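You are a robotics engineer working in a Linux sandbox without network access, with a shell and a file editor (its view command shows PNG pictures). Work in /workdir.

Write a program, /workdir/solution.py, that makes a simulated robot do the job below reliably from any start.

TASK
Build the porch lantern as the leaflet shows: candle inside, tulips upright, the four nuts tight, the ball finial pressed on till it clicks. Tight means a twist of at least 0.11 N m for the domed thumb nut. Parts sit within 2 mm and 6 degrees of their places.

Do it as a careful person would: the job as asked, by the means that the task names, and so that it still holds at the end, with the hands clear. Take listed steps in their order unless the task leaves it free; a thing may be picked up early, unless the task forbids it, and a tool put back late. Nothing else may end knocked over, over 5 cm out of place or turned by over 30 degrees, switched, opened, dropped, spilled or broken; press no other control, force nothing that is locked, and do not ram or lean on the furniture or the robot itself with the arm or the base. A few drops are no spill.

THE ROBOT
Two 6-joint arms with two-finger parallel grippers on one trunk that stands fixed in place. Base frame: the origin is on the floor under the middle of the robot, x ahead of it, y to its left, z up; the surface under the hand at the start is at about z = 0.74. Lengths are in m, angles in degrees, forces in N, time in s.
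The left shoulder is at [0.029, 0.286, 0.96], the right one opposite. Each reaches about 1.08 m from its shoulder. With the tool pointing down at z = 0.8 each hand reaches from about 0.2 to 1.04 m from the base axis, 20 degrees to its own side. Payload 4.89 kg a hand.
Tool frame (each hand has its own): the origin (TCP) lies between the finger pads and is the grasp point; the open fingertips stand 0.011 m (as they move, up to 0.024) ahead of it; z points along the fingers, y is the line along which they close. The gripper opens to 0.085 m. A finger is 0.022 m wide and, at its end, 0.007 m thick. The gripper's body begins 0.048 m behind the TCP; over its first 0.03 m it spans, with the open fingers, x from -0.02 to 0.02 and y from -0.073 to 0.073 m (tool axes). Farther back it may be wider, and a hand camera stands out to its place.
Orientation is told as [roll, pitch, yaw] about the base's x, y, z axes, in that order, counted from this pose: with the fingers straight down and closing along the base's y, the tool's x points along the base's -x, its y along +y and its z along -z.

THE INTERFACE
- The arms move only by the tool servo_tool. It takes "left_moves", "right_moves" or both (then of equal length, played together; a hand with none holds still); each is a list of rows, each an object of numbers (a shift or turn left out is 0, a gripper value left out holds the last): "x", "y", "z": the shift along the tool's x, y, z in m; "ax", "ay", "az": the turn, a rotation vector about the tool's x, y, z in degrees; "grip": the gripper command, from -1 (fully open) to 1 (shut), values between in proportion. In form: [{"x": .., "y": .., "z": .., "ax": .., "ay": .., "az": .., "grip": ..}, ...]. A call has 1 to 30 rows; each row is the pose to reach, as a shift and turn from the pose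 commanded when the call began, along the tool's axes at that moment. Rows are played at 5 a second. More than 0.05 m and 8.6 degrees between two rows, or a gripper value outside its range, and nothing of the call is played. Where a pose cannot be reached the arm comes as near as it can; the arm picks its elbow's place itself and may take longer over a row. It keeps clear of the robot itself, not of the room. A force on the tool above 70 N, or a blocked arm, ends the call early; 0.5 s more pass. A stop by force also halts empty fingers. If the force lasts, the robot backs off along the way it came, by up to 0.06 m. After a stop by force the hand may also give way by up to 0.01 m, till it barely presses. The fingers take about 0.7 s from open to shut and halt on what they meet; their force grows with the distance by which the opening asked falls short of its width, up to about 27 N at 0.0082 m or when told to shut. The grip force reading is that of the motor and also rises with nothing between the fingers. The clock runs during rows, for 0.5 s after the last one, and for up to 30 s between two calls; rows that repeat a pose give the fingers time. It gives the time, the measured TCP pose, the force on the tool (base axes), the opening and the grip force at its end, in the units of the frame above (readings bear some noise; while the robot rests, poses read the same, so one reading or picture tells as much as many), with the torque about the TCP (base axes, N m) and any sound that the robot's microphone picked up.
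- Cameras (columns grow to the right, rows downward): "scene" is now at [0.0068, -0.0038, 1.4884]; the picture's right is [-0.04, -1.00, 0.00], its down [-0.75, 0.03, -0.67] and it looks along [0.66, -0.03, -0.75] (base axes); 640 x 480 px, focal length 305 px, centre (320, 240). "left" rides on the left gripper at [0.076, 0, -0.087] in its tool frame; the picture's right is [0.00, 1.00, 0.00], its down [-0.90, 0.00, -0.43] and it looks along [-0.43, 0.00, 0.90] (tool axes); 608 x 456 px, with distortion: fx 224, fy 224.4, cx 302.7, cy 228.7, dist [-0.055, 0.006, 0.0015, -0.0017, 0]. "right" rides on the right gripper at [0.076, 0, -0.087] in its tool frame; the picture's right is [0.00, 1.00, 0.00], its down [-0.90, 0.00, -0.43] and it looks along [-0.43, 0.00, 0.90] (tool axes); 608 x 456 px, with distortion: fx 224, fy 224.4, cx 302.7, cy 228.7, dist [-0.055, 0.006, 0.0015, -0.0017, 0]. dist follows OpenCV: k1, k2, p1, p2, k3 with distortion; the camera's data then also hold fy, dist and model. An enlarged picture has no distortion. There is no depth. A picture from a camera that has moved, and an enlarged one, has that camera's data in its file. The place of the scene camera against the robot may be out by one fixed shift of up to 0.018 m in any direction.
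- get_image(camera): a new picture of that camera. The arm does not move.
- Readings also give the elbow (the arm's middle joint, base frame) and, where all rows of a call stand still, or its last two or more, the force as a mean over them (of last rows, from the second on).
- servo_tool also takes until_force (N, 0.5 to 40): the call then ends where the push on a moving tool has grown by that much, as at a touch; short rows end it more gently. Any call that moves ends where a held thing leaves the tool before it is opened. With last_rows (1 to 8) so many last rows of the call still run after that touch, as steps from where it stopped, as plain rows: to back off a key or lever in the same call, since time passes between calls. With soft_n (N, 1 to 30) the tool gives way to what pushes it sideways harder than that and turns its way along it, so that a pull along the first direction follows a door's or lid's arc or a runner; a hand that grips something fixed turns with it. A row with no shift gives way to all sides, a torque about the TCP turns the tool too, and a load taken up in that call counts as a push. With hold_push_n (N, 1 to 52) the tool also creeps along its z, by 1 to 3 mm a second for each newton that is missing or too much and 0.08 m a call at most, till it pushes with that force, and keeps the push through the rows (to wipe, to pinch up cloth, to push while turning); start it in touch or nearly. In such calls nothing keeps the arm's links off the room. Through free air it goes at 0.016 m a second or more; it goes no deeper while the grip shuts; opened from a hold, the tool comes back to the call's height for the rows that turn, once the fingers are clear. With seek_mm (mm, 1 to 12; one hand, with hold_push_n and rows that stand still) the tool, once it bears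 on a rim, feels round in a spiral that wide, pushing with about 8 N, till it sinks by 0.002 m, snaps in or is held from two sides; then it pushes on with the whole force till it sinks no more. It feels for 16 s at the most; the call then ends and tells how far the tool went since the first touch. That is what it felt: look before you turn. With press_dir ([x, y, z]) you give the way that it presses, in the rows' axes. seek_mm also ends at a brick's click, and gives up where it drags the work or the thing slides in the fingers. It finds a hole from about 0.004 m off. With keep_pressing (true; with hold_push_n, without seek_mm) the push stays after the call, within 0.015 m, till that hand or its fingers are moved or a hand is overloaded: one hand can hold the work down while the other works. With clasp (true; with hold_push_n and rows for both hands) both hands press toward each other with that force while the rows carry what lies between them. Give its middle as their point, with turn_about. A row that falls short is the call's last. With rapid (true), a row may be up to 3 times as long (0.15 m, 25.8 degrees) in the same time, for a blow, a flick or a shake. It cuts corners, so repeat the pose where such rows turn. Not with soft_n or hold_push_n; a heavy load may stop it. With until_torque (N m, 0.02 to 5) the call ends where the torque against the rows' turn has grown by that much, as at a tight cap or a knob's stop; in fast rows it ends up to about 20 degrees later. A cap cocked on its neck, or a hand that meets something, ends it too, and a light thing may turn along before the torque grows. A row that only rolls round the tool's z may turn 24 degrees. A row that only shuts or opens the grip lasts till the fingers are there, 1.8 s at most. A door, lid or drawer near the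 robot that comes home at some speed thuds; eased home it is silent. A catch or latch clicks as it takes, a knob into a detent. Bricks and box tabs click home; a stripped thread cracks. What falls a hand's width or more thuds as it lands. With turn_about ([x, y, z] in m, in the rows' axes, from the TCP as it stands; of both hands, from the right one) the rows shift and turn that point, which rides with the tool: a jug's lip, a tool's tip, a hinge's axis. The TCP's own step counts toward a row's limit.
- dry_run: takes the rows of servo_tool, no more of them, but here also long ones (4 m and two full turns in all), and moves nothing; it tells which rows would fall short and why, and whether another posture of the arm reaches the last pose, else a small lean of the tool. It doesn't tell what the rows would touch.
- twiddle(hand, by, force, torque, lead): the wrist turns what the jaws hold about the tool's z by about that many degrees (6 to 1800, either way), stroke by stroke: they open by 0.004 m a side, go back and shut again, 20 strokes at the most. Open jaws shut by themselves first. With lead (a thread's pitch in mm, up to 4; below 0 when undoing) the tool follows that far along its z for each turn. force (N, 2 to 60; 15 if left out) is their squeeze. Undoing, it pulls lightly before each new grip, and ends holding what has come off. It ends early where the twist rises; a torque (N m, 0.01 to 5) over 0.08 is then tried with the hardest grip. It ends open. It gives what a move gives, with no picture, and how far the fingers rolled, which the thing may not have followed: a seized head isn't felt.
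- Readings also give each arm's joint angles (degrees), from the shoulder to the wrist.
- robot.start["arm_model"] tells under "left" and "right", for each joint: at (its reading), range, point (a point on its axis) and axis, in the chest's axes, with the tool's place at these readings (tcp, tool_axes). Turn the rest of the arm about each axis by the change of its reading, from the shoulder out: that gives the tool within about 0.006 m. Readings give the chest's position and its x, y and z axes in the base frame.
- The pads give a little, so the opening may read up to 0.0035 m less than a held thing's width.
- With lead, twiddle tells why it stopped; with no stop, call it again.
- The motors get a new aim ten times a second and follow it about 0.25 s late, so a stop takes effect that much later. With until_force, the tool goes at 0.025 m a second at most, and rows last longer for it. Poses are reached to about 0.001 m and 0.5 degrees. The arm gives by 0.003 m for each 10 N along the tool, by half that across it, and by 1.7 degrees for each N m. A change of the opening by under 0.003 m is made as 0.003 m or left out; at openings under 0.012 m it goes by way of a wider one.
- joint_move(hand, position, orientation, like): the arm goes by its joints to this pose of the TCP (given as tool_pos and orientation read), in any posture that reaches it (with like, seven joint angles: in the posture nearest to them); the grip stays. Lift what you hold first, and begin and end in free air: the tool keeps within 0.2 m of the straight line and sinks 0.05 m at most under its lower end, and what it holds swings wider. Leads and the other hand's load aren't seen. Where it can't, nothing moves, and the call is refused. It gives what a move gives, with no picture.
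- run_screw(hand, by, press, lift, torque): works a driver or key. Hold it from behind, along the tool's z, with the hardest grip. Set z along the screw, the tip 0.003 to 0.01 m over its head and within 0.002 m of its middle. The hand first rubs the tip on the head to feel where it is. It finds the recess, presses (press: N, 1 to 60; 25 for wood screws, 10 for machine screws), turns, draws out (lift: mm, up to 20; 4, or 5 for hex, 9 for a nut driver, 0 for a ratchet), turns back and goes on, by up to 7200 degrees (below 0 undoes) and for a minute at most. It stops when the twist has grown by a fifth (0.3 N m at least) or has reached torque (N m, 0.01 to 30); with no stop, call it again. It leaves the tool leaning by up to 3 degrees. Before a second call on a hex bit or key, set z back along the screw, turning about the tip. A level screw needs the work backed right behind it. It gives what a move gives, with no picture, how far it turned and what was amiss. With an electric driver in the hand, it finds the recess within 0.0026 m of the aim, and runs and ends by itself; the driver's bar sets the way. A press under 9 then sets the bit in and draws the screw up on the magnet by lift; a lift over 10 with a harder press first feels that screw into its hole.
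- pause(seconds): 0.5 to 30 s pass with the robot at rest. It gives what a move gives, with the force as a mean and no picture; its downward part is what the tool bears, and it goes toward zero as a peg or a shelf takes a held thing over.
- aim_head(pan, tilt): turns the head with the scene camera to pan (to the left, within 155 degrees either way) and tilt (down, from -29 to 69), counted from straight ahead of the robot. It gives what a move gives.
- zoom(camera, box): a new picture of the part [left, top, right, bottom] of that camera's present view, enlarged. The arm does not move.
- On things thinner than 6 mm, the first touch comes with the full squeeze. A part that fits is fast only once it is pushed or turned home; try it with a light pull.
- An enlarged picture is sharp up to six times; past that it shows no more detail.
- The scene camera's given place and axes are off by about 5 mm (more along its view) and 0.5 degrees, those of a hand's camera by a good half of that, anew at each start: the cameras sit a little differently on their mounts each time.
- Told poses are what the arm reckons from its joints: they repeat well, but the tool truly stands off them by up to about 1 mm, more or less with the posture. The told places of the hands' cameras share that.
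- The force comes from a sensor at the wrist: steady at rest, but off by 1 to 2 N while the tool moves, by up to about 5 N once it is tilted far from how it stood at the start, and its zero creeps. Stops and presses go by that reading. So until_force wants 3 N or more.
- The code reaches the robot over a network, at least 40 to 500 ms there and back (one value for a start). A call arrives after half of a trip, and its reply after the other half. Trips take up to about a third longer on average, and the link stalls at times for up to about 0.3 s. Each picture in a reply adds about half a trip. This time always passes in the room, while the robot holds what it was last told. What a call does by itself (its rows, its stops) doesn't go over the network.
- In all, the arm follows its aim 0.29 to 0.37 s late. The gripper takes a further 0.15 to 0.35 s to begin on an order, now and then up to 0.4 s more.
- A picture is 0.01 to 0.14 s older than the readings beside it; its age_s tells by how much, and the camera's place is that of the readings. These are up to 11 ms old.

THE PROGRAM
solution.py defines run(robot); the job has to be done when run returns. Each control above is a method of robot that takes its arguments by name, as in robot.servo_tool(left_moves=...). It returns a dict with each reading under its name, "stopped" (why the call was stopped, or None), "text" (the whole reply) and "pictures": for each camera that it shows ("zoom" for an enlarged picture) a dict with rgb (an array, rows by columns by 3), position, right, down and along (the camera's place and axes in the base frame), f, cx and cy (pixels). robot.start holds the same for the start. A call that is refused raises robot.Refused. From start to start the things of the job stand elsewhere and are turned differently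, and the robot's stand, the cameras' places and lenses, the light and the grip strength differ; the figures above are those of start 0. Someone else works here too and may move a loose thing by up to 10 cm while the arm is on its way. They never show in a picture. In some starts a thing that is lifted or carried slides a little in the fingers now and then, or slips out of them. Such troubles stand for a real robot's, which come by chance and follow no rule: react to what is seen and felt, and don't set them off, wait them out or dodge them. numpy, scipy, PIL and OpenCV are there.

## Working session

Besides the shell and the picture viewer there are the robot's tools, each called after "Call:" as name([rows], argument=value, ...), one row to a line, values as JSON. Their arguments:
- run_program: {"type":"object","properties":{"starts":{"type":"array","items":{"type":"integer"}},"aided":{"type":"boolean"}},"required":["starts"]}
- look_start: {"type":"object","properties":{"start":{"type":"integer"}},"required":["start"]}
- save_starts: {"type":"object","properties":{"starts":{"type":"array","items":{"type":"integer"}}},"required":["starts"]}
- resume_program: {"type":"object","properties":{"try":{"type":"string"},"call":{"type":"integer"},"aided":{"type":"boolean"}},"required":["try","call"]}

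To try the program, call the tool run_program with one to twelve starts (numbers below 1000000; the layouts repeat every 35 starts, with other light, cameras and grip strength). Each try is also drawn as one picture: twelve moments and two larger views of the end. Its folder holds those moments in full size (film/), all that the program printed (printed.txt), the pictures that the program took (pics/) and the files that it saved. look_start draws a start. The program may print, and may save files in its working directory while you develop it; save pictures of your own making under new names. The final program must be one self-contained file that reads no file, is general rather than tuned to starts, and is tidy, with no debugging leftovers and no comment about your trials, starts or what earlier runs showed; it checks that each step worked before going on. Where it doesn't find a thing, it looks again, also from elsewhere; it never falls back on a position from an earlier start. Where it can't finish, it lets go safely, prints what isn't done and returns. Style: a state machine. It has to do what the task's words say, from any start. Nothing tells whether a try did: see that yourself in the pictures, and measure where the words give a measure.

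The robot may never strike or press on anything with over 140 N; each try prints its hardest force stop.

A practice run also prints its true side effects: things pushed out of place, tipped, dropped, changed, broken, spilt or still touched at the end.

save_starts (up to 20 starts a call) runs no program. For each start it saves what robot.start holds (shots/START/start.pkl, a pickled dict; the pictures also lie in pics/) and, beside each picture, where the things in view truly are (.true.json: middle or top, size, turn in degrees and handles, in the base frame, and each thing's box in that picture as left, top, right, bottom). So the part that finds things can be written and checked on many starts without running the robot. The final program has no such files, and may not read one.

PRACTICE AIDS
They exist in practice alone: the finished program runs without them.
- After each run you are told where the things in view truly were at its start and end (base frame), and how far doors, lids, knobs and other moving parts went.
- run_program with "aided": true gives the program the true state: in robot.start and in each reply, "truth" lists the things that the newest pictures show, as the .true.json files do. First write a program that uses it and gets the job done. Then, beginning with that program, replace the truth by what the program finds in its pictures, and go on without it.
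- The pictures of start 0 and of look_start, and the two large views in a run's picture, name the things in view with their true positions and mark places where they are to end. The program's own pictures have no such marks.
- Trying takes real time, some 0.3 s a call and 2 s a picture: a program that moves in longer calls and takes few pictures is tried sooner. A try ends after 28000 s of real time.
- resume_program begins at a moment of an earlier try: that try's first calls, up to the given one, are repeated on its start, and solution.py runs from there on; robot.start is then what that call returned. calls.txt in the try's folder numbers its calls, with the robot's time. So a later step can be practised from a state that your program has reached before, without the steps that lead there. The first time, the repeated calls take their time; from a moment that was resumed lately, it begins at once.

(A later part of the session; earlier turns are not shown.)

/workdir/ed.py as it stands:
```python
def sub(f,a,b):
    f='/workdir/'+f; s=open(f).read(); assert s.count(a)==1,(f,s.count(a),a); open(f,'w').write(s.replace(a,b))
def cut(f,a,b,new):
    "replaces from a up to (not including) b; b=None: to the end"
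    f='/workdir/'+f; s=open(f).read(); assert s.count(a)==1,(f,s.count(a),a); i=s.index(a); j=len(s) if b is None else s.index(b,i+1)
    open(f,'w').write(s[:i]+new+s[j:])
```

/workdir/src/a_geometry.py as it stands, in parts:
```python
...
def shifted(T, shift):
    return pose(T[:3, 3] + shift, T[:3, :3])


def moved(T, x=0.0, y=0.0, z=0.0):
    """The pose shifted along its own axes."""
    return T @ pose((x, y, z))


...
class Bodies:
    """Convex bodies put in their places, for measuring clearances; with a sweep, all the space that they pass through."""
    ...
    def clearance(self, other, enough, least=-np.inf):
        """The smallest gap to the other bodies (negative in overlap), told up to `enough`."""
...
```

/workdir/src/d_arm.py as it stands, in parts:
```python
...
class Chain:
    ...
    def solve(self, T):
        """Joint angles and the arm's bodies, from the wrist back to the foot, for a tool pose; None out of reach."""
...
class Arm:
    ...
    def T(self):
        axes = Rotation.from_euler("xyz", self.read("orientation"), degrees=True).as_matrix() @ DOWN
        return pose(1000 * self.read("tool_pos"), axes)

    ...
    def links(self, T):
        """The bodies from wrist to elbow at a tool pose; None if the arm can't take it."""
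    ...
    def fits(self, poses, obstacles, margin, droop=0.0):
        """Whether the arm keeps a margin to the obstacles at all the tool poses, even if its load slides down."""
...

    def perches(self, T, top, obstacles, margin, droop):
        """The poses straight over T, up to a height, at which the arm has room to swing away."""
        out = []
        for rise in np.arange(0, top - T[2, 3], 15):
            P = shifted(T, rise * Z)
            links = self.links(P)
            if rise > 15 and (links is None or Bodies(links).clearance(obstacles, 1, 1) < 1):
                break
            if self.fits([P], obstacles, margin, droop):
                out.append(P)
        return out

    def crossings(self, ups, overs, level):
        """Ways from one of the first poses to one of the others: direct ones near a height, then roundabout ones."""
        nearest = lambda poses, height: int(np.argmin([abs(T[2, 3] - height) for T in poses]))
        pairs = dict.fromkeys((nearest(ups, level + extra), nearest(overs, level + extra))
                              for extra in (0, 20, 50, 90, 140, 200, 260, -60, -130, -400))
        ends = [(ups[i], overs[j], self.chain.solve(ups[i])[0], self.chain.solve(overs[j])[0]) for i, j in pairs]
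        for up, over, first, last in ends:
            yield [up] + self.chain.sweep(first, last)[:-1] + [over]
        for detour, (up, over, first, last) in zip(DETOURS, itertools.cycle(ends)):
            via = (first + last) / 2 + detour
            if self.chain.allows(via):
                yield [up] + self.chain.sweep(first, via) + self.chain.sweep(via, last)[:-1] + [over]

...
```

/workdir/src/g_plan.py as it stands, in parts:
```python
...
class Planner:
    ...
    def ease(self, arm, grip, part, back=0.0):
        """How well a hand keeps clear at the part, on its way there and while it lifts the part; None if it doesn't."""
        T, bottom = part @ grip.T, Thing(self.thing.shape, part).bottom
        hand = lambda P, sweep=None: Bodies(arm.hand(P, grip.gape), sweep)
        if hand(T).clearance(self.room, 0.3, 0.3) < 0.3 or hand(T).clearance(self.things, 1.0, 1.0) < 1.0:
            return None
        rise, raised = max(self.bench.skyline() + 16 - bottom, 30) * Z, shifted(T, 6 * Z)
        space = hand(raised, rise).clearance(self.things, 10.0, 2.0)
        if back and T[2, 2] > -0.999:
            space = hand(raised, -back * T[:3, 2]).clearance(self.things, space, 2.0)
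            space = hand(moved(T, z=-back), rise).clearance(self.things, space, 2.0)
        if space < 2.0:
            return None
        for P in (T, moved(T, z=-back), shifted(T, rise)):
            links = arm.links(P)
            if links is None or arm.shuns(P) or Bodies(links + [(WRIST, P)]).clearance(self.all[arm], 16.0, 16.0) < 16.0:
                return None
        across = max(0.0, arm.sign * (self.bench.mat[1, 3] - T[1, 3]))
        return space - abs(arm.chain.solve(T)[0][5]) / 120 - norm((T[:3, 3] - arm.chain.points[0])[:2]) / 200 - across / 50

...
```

```bash
cd /workdir && python3 - <<'E'
from ed import *
f='src/d_arm.py'
cut(f,"    def perches(self","    def crossings(",'''    def perches(self, T, top, obstacles, margin, droop):
        """The poses straight over T, up to a height, at which the arm has room to swing away."""
        out, least = [], None
        for rise in np.arange(0, top - T[2, 3], 15):
            P = shifted(T, rise * Z)
            solved = self.chain.solve(P)
            if solved is None or (out and self.links(P) is None):
                break
            room = Bodies(solved[1][:4]).clearance(obstacles, 4)
            least = room - 2 if least is None else least
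            if room < least:
                break
            if self.fits([P], obstacles, margin, droop):
                out.append(P)
        return out

''')
f='src/g_plan.py'
sub(f,"for P in (T, moved(T, z=-back), shifted(T, rise)):","for P in [T, shifted(T, rise), shifted(T, 0.35 * rise)] + [moved(T, z=-back)] * bool(back):")
E
cd dev; export OMP_NUM_THREADS=1 OPENBLAS_NUM_THREADS=1;(timeout 570 python3 fake.py 16 5:1 13:1 4:1 0:1 1:1 2:1 3:1 6:1 7:1 8:1 9:1 10:1 > /tmp/a.txt 2>&1 & timeout 570 python3 fake.py 11:1 12:1 14:1 15:1 16:1 17:1 18:1 19:1 20:1 21:1 23:1 24:1 > /tmp/b.txt 2>&1; wait; cat /tmp/a.txt /tmp/b.txt | cut -c1-300)
```

```text
16 | 0 | base | [452.  73. 148.] | rows | 3933 | grasps | 25 | 92s |   . FELL SHORT False [ 201.23  306.53  818.99 -180.    -33.   -167.91] [237.76 314.36 809.29 180.    35.    12 | # locate: no clear way for the right arm |   . FELL SHORT False [ 480.   -377.82 1079.    180.      0.    180.  ] [ 22
5 | 1 | base | [775.  46. -76.] | rows | 3540 | grasps | 23 | 43s | # the lantern is built
13 | 1 | base | [ 421.  -51. -114.] | rows | 3960 | grasps | 25 | 57s | # the lantern is built
4 | 1 | base | [552. -43.  80.] | rows | 3825 | grasps | 25 | 45s | # the lantern is built
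0 | 1 | base | [615.  -6.  87.] | rows | 3753 | grasps | 24 | 31s | # the lantern is built
1 | 1 | base | [575.  30.  91.] | rows | 3456 | grasps | 22 | 23s | # the lantern is built
2 | 1 | base | [388. -53. -19.] | rows | 3916 | grasps | 26 | 25s | # the lantern is built
3 | 1 | base | [474.  73. -89.] | rows | 3988 | grasps | 26 | 26s | # the lantern is built
6 | 1 | base | [535.  60. -90.] | rows | 3641 | grasps | 24 | 22s | # the lantern is built
7 | 1 | base | [682.   3.  19.] | rows | 3596 | grasps | 23 | 22s | # the lantern is built
8 | 1 | base | [ 521.  -66. -164.] | rows | 3656 | grasps | 23 | 29s | # the lantern is built
9 | 1 | base | [485. 110. -90.] | rows | 3850 | grasps | 25 | 63s | # the lantern is built
10 | 1 | base | [412. -35. -14.] | rows | 3875 | grasps | 24 | 68s | # the lantern is built
11 | 1 | base | [ 713.   27. -162.] | rows | 3605 | grasps | 23 | 34s | # the lantern is built
12 | 1 | base | [470.  88. -92.] | rows | 3492 | grasps | 22 | 48s | # the lantern is built
14 | 1 | base | [ 427.  -18. -100.] | rows | 4001 | grasps | 26 | 42s | # the lantern is built
15 | 1 | base | [509.  84. -81.] | rows | 3928 | grasps | 25 | 47s | # the lantern is built
16 | 1 | base | [452.  73. 148.] | rows | 3941 | grasps | 25 | 48s | # the lantern is built
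17 | 1 | base | [635. -29. -90.] | rows | 3634 | grasps | 24 | 41s | # the lantern is built
18 | 1 | base | [614. 121. -78.] | rows | 3887 | grasps | 25 | 51s | # the lantern is built
19 | 1 | base | [410.  65.  90.] | rows | 3809 | grasps | 25 | 54s | # the lantern is built
20 | 1 | base | [677.   7. -90.] | rows | 3517 | grasps | 22 | 58s | # the lantern is built
21 | 1 | base | [634. -63.  88.] | rows | 3541 | grasps | 23 | 63s | # the lantern is built
23 | 1 | base | [361.  52. -80.] | rows | 3880 | grasps | 24 | 59s | # the lantern is built
```

```bash
cd /workdir; ls; wc -l src/* dev/devlib.py dev/e7.py; cat build.sh; cat dev/e7.py
```

```text
build.sh
dev
ed.py
mont.py
pics
res.sh
runs
shots
solution.py
src
start0
tmp
tr.py
tr2.py
    15 src/0_head.py
   158 src/a_geometry.py
   224 src/b_shapes.py
   355 src/c_vision.py
   339 src/d_arm.py
   344 src/e_bench.py
   211 src/f_station.py
   228 src/g_plan.py
   411 src/h_job.py
    82 dev/devlib.py
     2 dev/e7.py
  2369 total
#!/bin/bash
# build.sh [dev driver]: joins src (and a dev driver) into solution.py
cd /workdir; python3 - "$@" <<'P'
import sys,glob
parts=[open(f).read().strip('\n') for f in sorted(glob.glob('src/*.py'))+sys.argv[1:]]
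open('solution.py','w').write('\n\n\n'.join(parts)+'\n')
P
python3 -c "import ast;ast.parse(open('/workdir/solution.py').read())"
def run(robot):
    drive(robot,ckpt=globals().get('CKPT'))
```

```bash
cd /workdir; ./build.sh dev/devlib.py dev/e7.py; cat src/h_job.py; cat dev/devlib.py
```

```text
# ---------------------------------------------------------------- the job

TOUCH, FIRM = 4.0, 10.0     # N
PRESS = 32.0                # N, the most that the finial is pressed with
PITCH = 0.8                 # of the rods' thread
TIGHT, UTMOST = 0.13, 0.2   # N m: the twist that a nut has to stand, and more than the fingers can give
SETBACKS = 12               # that are put up with for one place of the lantern
FEELERS = np.array([(0, 0), (0, 0), (1, 0), (-1, 0), (0, 1), (0, -1), (1.8, 0), (-1.8, 0)])    # along the tool's x and y


class Job:
    """The state machine. Each state is a method that returns the next one, or None at the end."""

    def __init__(self, robot):
        self.station = Station(robot)
        self.bench = self.station.bench
        self.steps = leaflet_order()
        self.slot = self.plan = None
        self.setbacks = 0       # troubles since a part was last fitted
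        self.misses = 0         # times that the held part has missed its place
        self.hunts = 0          # searches since a part was last lost or fitted
        self.proud = 0.0        # how far over its seat the part at hand was last seen
        self.fast = False       # whether the nut at hand is tight, or the finial has clicked

    def advance(self, state):
        try:
            return state()
        except Trouble as trouble:
            log(f"{state.__name__}: {trouble}")
            self.setbacks += 1
            if state in (self.abort, self.finish):
                return self.report
            return self.abort if self.setbacks > SETBACKS + 3 else self.recover

    @property
    def arm(self):
        return self.plan.arm

    @property
    def held(self):
        """The part in the hand, where it is now."""
        return Thing(self.arm.held.shape, self.arm.T @ self.arm.held.T)

    def survey(self):
        self.station.find_mat()
        self.station.survey()
        return self.choose

    def choose(self):
        """Picks the next place to fill, and the part that is handiest for it."""
        self.steps = [step for step in self.steps if step]
        if not self.steps or self.setbacks > SETBACKS:
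            return self.finish
        self.slot = max(self.steps[0], key=lambda slot: (self.bench.base @ slot.T)[0, 3])
        things = [thing for thing in self.bench.loose if thing.shape is self.slot.shape]
        if self.bench.lost or not things:
            return self.hunt
        plans = [Planner(self.station, thing).plan(self.station.arms, self.slot) for thing in things]
        if not any(plans):
            self.station.unbar()
            raise Trouble(f"no way to take a {self.slot.shape.name}")
        self.plan, self.misses = max(filter(None, plans), key=lambda plan: plan.worth), 0
        return self.locate

    def hunt(self):
        """Looks for missing parts: round where they were last seen, and then all over the bench."""
        station, bench = self.station, self.bench
        if bench.lost:
            spot = bench.lost.pop().middle * (1, 1, 0) + bench.mat[2, 3] * Z
            views = station.overviews(spot, 190, (0, 110 * np.sign(spot[1] - bench.base[1, 3])))
            places = lambda shape: bench.around(spot, 150, step_for(shape))
        else:
            self.hunts += 1
            if self.hunts > 3:
                return self.finish
            yaw = (0, 100, -100)[self.hunts - 1]
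            views = [view for x, y in itertools.product((-90, 90), (-330, -110, 110, 330))
                     for view in station.overviews(apply(bench.mat, (x, y, 0)), 170, (yaw,))]
            places = lambda shape: bench.everywhere(step_for(shape), 120)
        bench.verify(views)
        for fallen, shape in itertools.product((False, True), KIT):
            if views and bench.missing(shape) and not (fallen and shape in SMALL):
                bench.search(views, shape, places(shape), step_for(shape), bench.missing(shape), fallen)
        bench.lost = [thing for thing in bench.lost if bench.missing(thing.shape)]
        return self.choose

    def locate(self):
        """Measures the part with the hand that is to take it: from above, and then from just before it."""
        station, arm, thing = self.station, self.station.employ(self.arm), self.plan.thing
        yaw = yaw_of(thing.T @ self.plan.grip.T) + 180 - yaw_of(self.bench.mat)
        views = station.peer(arm, thing, yaw)
        if views:
            station.measure(views, thing)
        plan = Planner(station, thing).plan([arm], self.slot)
        if plan is None:
            raise Trouble(f"no way to take the {thing.shape.name}")
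        self.plan, take = plan, thing.T @ plan.grip.T
        note("plan", "fit" if plan.slot else "stage", desc(plan.grip.T), desc(take), plan.worth)
        arm.set_opening(plan.grip.gape)
        station.travel(arm, moved(take, z=-BACK))
        views.append(arm.look(around(thing, 10)))
        planned = thing.T
        station.measure(views, thing)
        if not thing.shape.spin:
            thing.T = pose(thing.T[:3, 3], swing(planned[:3, 2], thing.T[:3, 2]) @ planned[:3, :3])
        distance, angle = gap(take, thing.T @ plan.grip.T)
        if distance > 5 or angle > 12:
            raise Trouble(f"the {thing.shape.name} has shifted")
        return self.grasp

    def grasp(self):
        arm, thing, grip = self.arm, self.plan.thing, self.plan.grip
        take = thing.T @ grip.T
        arm.settle(moved(take, z=-BACK), 0.8)
        if arm.play(arm.line(moved(take, z=-4), 4.5) + arm.line(take, 1.5, moved(take, z=-4)) + [take], until_force=TOUCH):
            note("met", desc(inverse(take) @ arm.T))
            if gap(arm.T, take)[0] > 2.5:
                arm.barred.append(take)
                raise Trouble(f"the fingers met something on the way to the {thing.shape.name}")
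        arm.shut_on(grip.width)
        note("grasp", arm.read("grip_force"), arm.opening, grip.width, arm.force, desc(inverse(take) @ arm.T))
        if not self.gripping():
            raise Trouble(f"the fingers missed the {thing.shape.name}")
        self.bench.loose.remove(thing)
        arm.held = Thing(thing.shape, inverse(arm.T) @ thing.T)
        return self.draw if self.plan.drawn else self.lift

    def draw(self):
        """Draws the gripped part along the bench, to where there is more room round it."""
        self.arm.go(shifted(self.arm.T, (self.plan.goal - self.held.T)[:3, 3] * (1, 1, 0) + 0.5 * Z), 4)
        return self.leave

    def lift(self):
        self.arm.go(shifted(self.arm.T, 30 * Z), 10)
        self.station.measure_held(self.arm)
        return self.carry if self.plan.slot else self.set_down

    def gripping(self):
        return -3.5 < self.arm.opening - self.plan.grip.width < 2.5

    def planner(self):
        """A planner for the part in the hand, and the grip that it now has."""
        return Planner(self.station, self.held), Grip(inverse(self.arm.held.T), self.plan.grip.width, self.plan.grip.gape)

    def carry(self):
        (planner, grip), slot = self.planner(), self.slot
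        puts = planner.puts(self.arm, grip, spun(slot.shape, self.bench.base @ slot.T))
        if not puts:
            raise Trouble(f"no way to put the {slot.shape.name}")
        self.plan.goal = inverse(self.bench.base) @ puts[0][1]
        clear = self.bench.skyline() - (self.bench.base @ slot.T)[2, 3]
        if not self.station.try_travel(self.arm, self.over_seat(clear + 28)):
            self.station.travel(self.arm, self.over_seat(clear + 15))
        return self.align

    def over_seat(self, height):
        """The tool pose that has the held part at a height over its seat."""
        feeler = self.arm.T[:3, :2] @ FEELERS[self.misses % len(FEELERS)] * (1, 1, 0)
        return shifted(self.bench.base @ self.plan.goal, height * Z + feeler) @ inverse(self.arm.held.T)

    def height(self):
        return float(self.held.T[2, 3] - (self.bench.base @ self.slot.T)[2, 3])

    def align(self):
        """Looks at the part and its place together, until the part hangs right over it."""
        arm, slot = self.arm, self.slot
        for _ in range(5):
            self.station.measure_both(arm, slot.T[:3, 3] + slot.entry * Z)
            goal, over = self.over_seat(slot.entry + 5), self.height() - slot.entry
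            aside, angle = norm((self.held.T - goal @ arm.held.T)[:2, 3]), gap(arm.T, goal)[1]
            note("align", aside, angle, over)
            if over > 50:
                arm.settle(self.over_seat(self.height()), 1.5)
                arm.go(self.over_seat(slot.entry + 25), 12)
                continue
            if over < 3:
                arm.go(shifted(arm.T, (6 - over) * Z))
            arm.settle(goal, 0.4)
            if aside < 2.5 and angle < 1.5:
                return self.insert
        raise Trouble(f"the {slot.shape.name} could not be lined up")

    def lower(self, force, *stretches):
        """Lowers the held part through (height over its seat, step) till it meets a force; tells whether it did."""
        poses, start = [], self.arm.T
        for height, step in stretches:
            if self.over_seat(height)[2, 3] < start[2, 3]:
                poses += self.arm.line(self.over_seat(height), step, start)
                start = poses[-1]
        stop = self.arm.play(poses + [start], until_force=force)
        note("lower", bool(stop), round(self.height(), 2), self.arm.force, self.arm.read("torque"))
        if not self.gripping():
            raise Trouble(f"the {self.slot.shape.name} has slipped from the fingers")
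        return bool(stop)

    def insert(self):
        """Feels the part into its place; if it lands on a rim, it goes up again to be lined up anew."""
        slot = self.slot
        self.arm.heard, self.fast, engaged = "", False, slot.entry - 12
        if engaged > 6:
            if not self.lower(TOUCH, (engaged, 1.6)) or self.height() < engaged + 6:
                for _ in range(3):
                    if self.height() > slot.sunk:
                        self.lower(FIRM, (5, 5.0), (-4, 1.5))
        else:
            self.lower(TOUCH, (-4, 1.2))
        if self.height() > slot.sunk:
            return self.missed
        return {NUT: self.run_down, FINIAL: self.press}.get(slot.shape, self.release)

    def missed(self):
        arm, slot = self.arm, self.slot
        self.misses += 1
        if self.misses % len(FEELERS) == 0:
            raise Trouble(f"the {slot.shape.name} sticks {self.height():.1f} mm over its seat")
        arm.go(shifted(arm.T, (slot.entry + 8 - self.height()) * Z), 8)
        return self.align

    def twist(self, angle, torque, lead=0.0):
        """Turns the nut between the fingers, and tells whether it has stood the torque."""
        reply = self.arm.call("twiddle", hand=self.arm.side, by=angle, force=27, torque=torque, lead=lead)
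        note("twiddle", angle, torque, reply["fingers rolled"], reply["strokes"], reply["stopped"], nut_truth(self))
        return "torque asked" in (reply["stopped"] or "")

    def run_down(self):
        """Runs the nut down its rod, until it bears on the frame."""
        self.arm.held = None
        note("before", nut_truth(self))
        for _ in range(4):
            if self.twist(1800, TIGHT, PITCH):
                break
        return self.release

    def tighten(self):
        """Gives the nut all that the fingers can, and then proves that it is tight."""
        self.straddle(0.0)
        self.twist(25, UTMOST)
        self.fast = self.strain() >= TIGHT - 0.04
        self.setbacks += not self.fast
        return self.release

    def strain(self):
        """Turns the nut with the hardest grip till the fingers slip, and tells the greatest twist felt."""
        arm, felt = self.arm, []
        arm.shut_on(self.plan.grip.width)
        start, first = arm.T, arm.read("torque")[2]
        for angle in range(3, 28, 3):
            arm.play([start @ level(0, 0, 0, angle)] * 2)
            felt.append(arm.read("torque")[2])
        grip = arm.read("grip_force")
        arm.set_opening(self.plan.grip.gape)
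        note("strain", grip, first, np.array(felt), arm.read("torque")[2], nut_truth(self))
        return max(felt) - arm.read("torque")[2]

    def ease_off(self):
        """Turns a nut that has stuck high on its rod back a little, to run it down anew."""
        self.setbacks += 1
        self.straddle(self.proud)
        self.twist(-200, UTMOST, -PITCH)
        return self.run_down

    def straddle(self, height):
        """Brings the open fingers round the nut on its rod, closing across the lantern's diagonal if they can."""
        arm, seat = self.arm, shifted(self.bench.base @ self.slot.T, height * Z)
        grip = grips(Thing(NUT, seat), seat[2, 3], 0)[0].T
        takes = [seat @ level(0, 0, 0, yaw) @ grip for yaw in (45, 225, 135, 315)]
        for take in sorted(takes[:2], key=lambda T: gap(T, arm.T)[1]) + takes[2:]:
            solved = arm.chain.solve(take)
            if solved and abs(solved[0][5]) < 135 and self.station.try_travel(arm, shifted(take, 33 * Z)):
                self.station.find_lantern(arm, self.slot)
                take = shifted(take, (self.bench.base @ self.slot.T - seat)[:3, 3] * (1, 1, 0))
                arm.settle(shifted(take, 20 * Z), 0.4)
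                if not arm.play(arm.line(take, 3.0) + [take], until_force=TOUCH):
                    return
        raise Trouble("no way to get round the nut")

    def press(self):
        """Pushes the finial on, as far as the fingers' hold on it allows."""
        self.lower(PRESS, (-6, 0.6))
        self.fast = self.arm.clicked
        return self.release

    def push_home(self):
        """Presses on the finial with the shut fingers till it clicks."""
        arm, seat = self.arm, self.bench.base @ self.slot.T
        crown = Thing(FINIAL, seat).top
        axes = swing(arm.T[:3, 2], -Z) @ arm.T[:3, :3]
        at = lambda height: pose((*seat[:2, 3], crown + fingertip(0) + height), axes)
        arm.set_opening(0)
        self.station.travel(arm, at(22))
        arm.settle(at(14), 0.6)
        pressed = arm.play(arm.line(at(-14), 1.0), until_force=PRESS)
        note("push", pressed, arm.heard, arm.T[2, 3] - at(0)[2, 3])
        self.fast = arm.clicked or bool(pressed)
        self.setbacks += not self.fast
        arm.go(at(25), 8)
        return self.release

    def let_go(self):
        arm = self.arm
        arm.set_opening(self.plan.grip.gape)
        arm.held = None
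        arm.rise(50)

    def release(self):
        self.let_go()
        return self.check

    def check(self):
        """Looks whether the part sits in its place; if it doesn't, it is taken anew."""
        bench, slot, shape = self.bench, self.slot, self.slot.shape
        best = self.station.measure_fitted(self.arm, slot)
        off = inverse(bench.base @ slot.T) @ best.T
        self.proud, in_line = off[2, 3], norm(off[:2, 3]) < 3.0 and angle_between(off[:3, 2], Z) < 5
        if best.merit < 0.3:
            bench.lose(Thing(shape, bench.base @ slot.T))
            raise Trouble(f"the {shape.name} is not in its place")
        if shape in SMALL and in_line and self.proud < slot.sunk and not self.fast:
            if self.setbacks > SETBACKS:
                return self.finish
            return self.push_home if shape is FINIAL else self.tighten if self.proud < 2.0 else self.ease_off
        if not in_line or self.proud > 3.5:
            bench.add(shape, best.T)
            raise Trouble(f"the {shape.name} does not sit right")
        bench.fitted.append(Thing(shape, slot.T))
        self.steps[0].remove(slot)
        self.setbacks = self.hunts = 0
        self.station.unbar()
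        log(f"fitted a {shape.name}")
        return self.choose

    def set_down(self):
        """Leaves the held part on a free spot of the mat, to be taken anew."""
        arm, goal = self.arm, self.plan.goal
        above = lambda height: shifted(goal, height * Z) @ inverse(arm.held.T)
        self.station.travel(arm, above(25))
        self.station.measure_held(arm)
        arm.go(above(6), 8)
        stop = arm.play(arm.line(above(-3), 0.8), until_force=3.0)
        note("down", stop, self.held.bottom - self.bench.mat[2, 3], arm.force)
        return self.leave

    def leave(self):
        shape = self.arm.held.shape
        self.bench.add(shape, unspun(shape, self.plan.goal))
        self.setbacks += 0.5
        self.let_go()
        return self.choose

    def recover(self):
        """Brings the working hand up and clear, and looks at what has become of things."""
        station, bench = self.station, self.bench
        if not bench.surveyed:
            return self.survey
        if self.plan is None:
            return self.choose
        arm, spot = self.arm, self.plan.thing.middle
        if arm.held and self.gripping():
            return self.retry
        if arm.held:
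            spot = self.held.middle
            bench.lose(self.held)
            arm.held = None
        if arm.T[2, 3] < bench.skyline() + 40:
            arm.set_opening(max(arm.opening, self.plan.grip.gape))
            arm.play(arm.line(shifted(arm.T, (bench.skyline() + 45 - arm.T[2, 3]) * Z), 12))
        self.plan = None
        if not bench.lost:
            bench.verify(station.overviews(spot * (1, 1, 0) + bench.mat[2, 3] * Z, 190, (0,)))
        return self.choose

    def retry(self):
        """Goes on with a part that is still in the hand, or else sets it down."""
        arm, bench = self.arm, self.bench
        arm.go(shifted(arm.T, max(bench.skyline() + 30 - self.held.bottom, 5) * Z), 8)
        if self.plan.slot and int(self.setbacks) % 2 and self.setbacks <= SETBACKS:
            view = arm.look(apply(bench.base, rectangle(200, 200, 0)))
            view.blockers.append((arm.held.shape.solids, self.held.T, 2.0))
            bench.verify([view])
            return self.carry
        planner, grip = self.planner()
        put = planner.setting_down(arm, grip, 0.0) or planner.setting_down(arm, grip, LYING.get(arm.held.shape, 90.0))
        if put is None:
            raise Trouble(f"no room to set the {arm.held.shape.name} down")
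        self.plan.goal, self.plan.slot = put[1], None
        return self.set_down

    def abort(self):
        """Lowers whatever is still in a hand till it rests on something, and lets it go."""
        for arm in self.station.arms:
            if arm.held:
                floor = shifted(arm.T, (self.bench.mat[2, 3] - MAT_THICKNESS - Thing(arm.held.shape, arm.T @ arm.held.T).bottom) * Z)
                arm.play(arm.line(floor, 4.0), until_force=TOUCH)
                self.let_go()
        return self.finish

    def finish(self):
        for arm in self.station.arms if self.bench.mat is not None else ():
            self.station.park(arm)
        return self.report

    def report(self):
        undone = [slot.shape.name for step in self.steps for slot in step]
        log("not done: " + ", ".join(undone) if undone else "the lantern is built")


def run(robot):
    job = Job(robot)
    state = job.survey
    while state:
        state = job.advance(state)
import pickle,time as _time,copyreg,io,base64,zlib,traceback
_SH={s.name:s for s in (BASE,HOLDER,CANDLE,POST,PANEL,FRAME,NUT,ROOF,FINIAL,MAT,LEAFLET)}
class _P(pickle.Pickler):
    def persistent_id(self,o):
        if isinstance(o,Shape) and _SH.get(o.name) is o: return ('shape',o.name)
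        if isinstance(o,list) and o and isinstance(o[0],Solid):
            for k,v in STANDS.items():
                if v is o: return ('stand',k.name)
        if o is _ROBOT[0] and o is not None: return ('robot',)
        if isinstance(o,type) and globals().get(o.__name__) is o: return ('cls',o.__name__)
        if isinstance(o,View): return ('view',{k:(v if k!='cache' else {}) for k,v in o.__dict__.items()})
        if isinstance(o,np.ndarray) and o.dtype==np.uint8 and o.ndim==3: return ('img',cv2.imencode('.jpg',o,[1,98,cv2.IMWRITE_JPEG_SAMPLING_FACTOR,cv2.IMWRITE_JPEG_SAMPLING_FACTOR_444])[1].tobytes() if _KEEP[0] else o.shape)
class _U(pickle.Unpickler):
    def persistent_load(self,p):
        if p[0]=='shape': return _SH[p[1]]
        if p[0]=='stand': return STANDS[_SH[p[1]]]
        if p[0]=='robot': return _ROBOT[0]
        if p[0]=='cls': return globals()[p[1]]
        if p[0]=='img': return cv2.imdecode(np.frombuffer(p[1],np.uint8),1) if isinstance(p[1],bytes) else np.zeros(p[1],np.uint8)
        if p[0]=='view':
            v=View.__new__(View); v.__dict__.update(p[1]); return v
_ROBOT=[None]; _KEEP=[True]
def dump(o,name,images=True):
    _KEEP[0]=images
    with open(name,'wb') as f: _P(f).dump(o)
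def load(name): return _U(open(name,'rb') if isinstance(name,str) else io.BytesIO(name)).load()
def desc(T): return np.r_[T[:3,3],Rotation.from_matrix(T[:3,:3]).as_euler('xyz',degrees=True)].round(2)
np.set_printoptions(precision=2,suppress=True,linewidth=200)
_LOG=[]
def note(*a,lead='  .'):
    text=' '.join([lead]+[str(round(float(x),2) if isinstance(x,float) else (tuple(round(float(v),2) for v in x) if isinstance(x,tuple) else x)) for x in a])
    if _ROBOT[0] is None: print(text); return
    with open('log.txt','a') as f: f.write(text+'\n')
def log(text):
    note(text,lead='#')
    if _ROBOT[0] is not None and not text.startswith(('found','fitted')): print(text[:150])
_N=[0]; _KEPT=[]
def keep(views,items,others=()):
    if _ROBOT[0] is None: return
    for v in views:
        im=v.rgb[:,:,::-1].copy()
        for sh,T in items:
            for p in outline(v,sh,T,others)[1]: cv2.circle(im,(int(round(p[0]*16)),int(round(p[1]*16))),12,(255,0,255),-1,cv2.LINE_AA,4)
        cv2.imwrite(f'k{_N[0]:03d}_{items[0][0].name}.jpg',im); dump((v,items,others),f'k{_N[0]:03d}.pkl'); _N[0]+=1
class Counting:
    def __init__(s,r): s.r=r; s.start=r.start; s.Refused=r.Refused; s.n=0; s.last={}
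    def __getattr__(s,name):
        f=getattr(s.r,name)
        def g(**k):
            s.n+=1; out=f(**k); s.last=out
            extra={k:v for k,v in out.items() if not k.startswith(('left','right','chest','head','text','truth','pictures','time','stopped','fingers rolled','strokes')) and 'times' not in k}
            if extra: note('EXTRA',name,extra)
            return out
        return g
def drive(robot,until=None,ckpt=None,patch=None):
    robot=Counting(robot); _ROBOT[0]=robot
    if ckpt:
        job,name,robot.n,_N[0]=load(zlib.decompress(base64.b64decode(ckpt))); state=getattr(job,name)
        if patch: patch(job)
    else: job=Job(robot); state=job.survey
    while state:
        note(f'[{robot.n} t={job.station.readings["time"]:.0f} k{_N[0]}] {state.__name__}',job.slot.shape.name if job.slot else '',job.plan.arm.side if job.plan else '',lead='')
        if state.__name__ in('choose','align','insert','tighten','run_down','press','set_down','recover'): 
            job.station.readings.pop('pictures',None); job.station.readings.pop('truth',None)
            dump((job,state.__name__,robot.n,_N[0]),f'ck{robot.n:04d}_{state.__name__}.pkl',False)
        if until and until(job,state): break
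        try: state=job.advance(state) if hasattr(job,'advance') else state()
        except Trouble as e: log(f'TROUBLE {e}'); break
    return job
def revive(robot):
    robot=Counting(robot); _ROBOT[0]=robot
    job,name,robot.n,_N[0]=load(zlib.decompress(base64.b64decode(CKPT))); return job
def nut_truth(job):
    a=job.arm; rb=a.robot
    if 'truth' not in rb.last: return ''
    if not getattr(job,'away',0):
        job.away=1; rb.aim_head(pan=130,tilt=0); rb.get_image(camera='scene')
    o=job.station.other(a)
    if job.away!=o.side: job.away=o.side; rb.zoom(camera=o.side,box=[0,380,100,455])
    r=rb.zoom(camera=a.side,box=[240,220,370,320]); p=(job.bench.base@job.slot.T)[:2,3]/1000
    fr=[t['yaw'] for t in r['truth'] if 'base' in t['name']]
    return [f"REL {wrap(t['yaw']-fr[0]-180):.0f} base {fr[0]}" for t in r['truth'] if 'nut' in t['name'] and norm(t['centre'][:2]-p)<.02 and fr]
```

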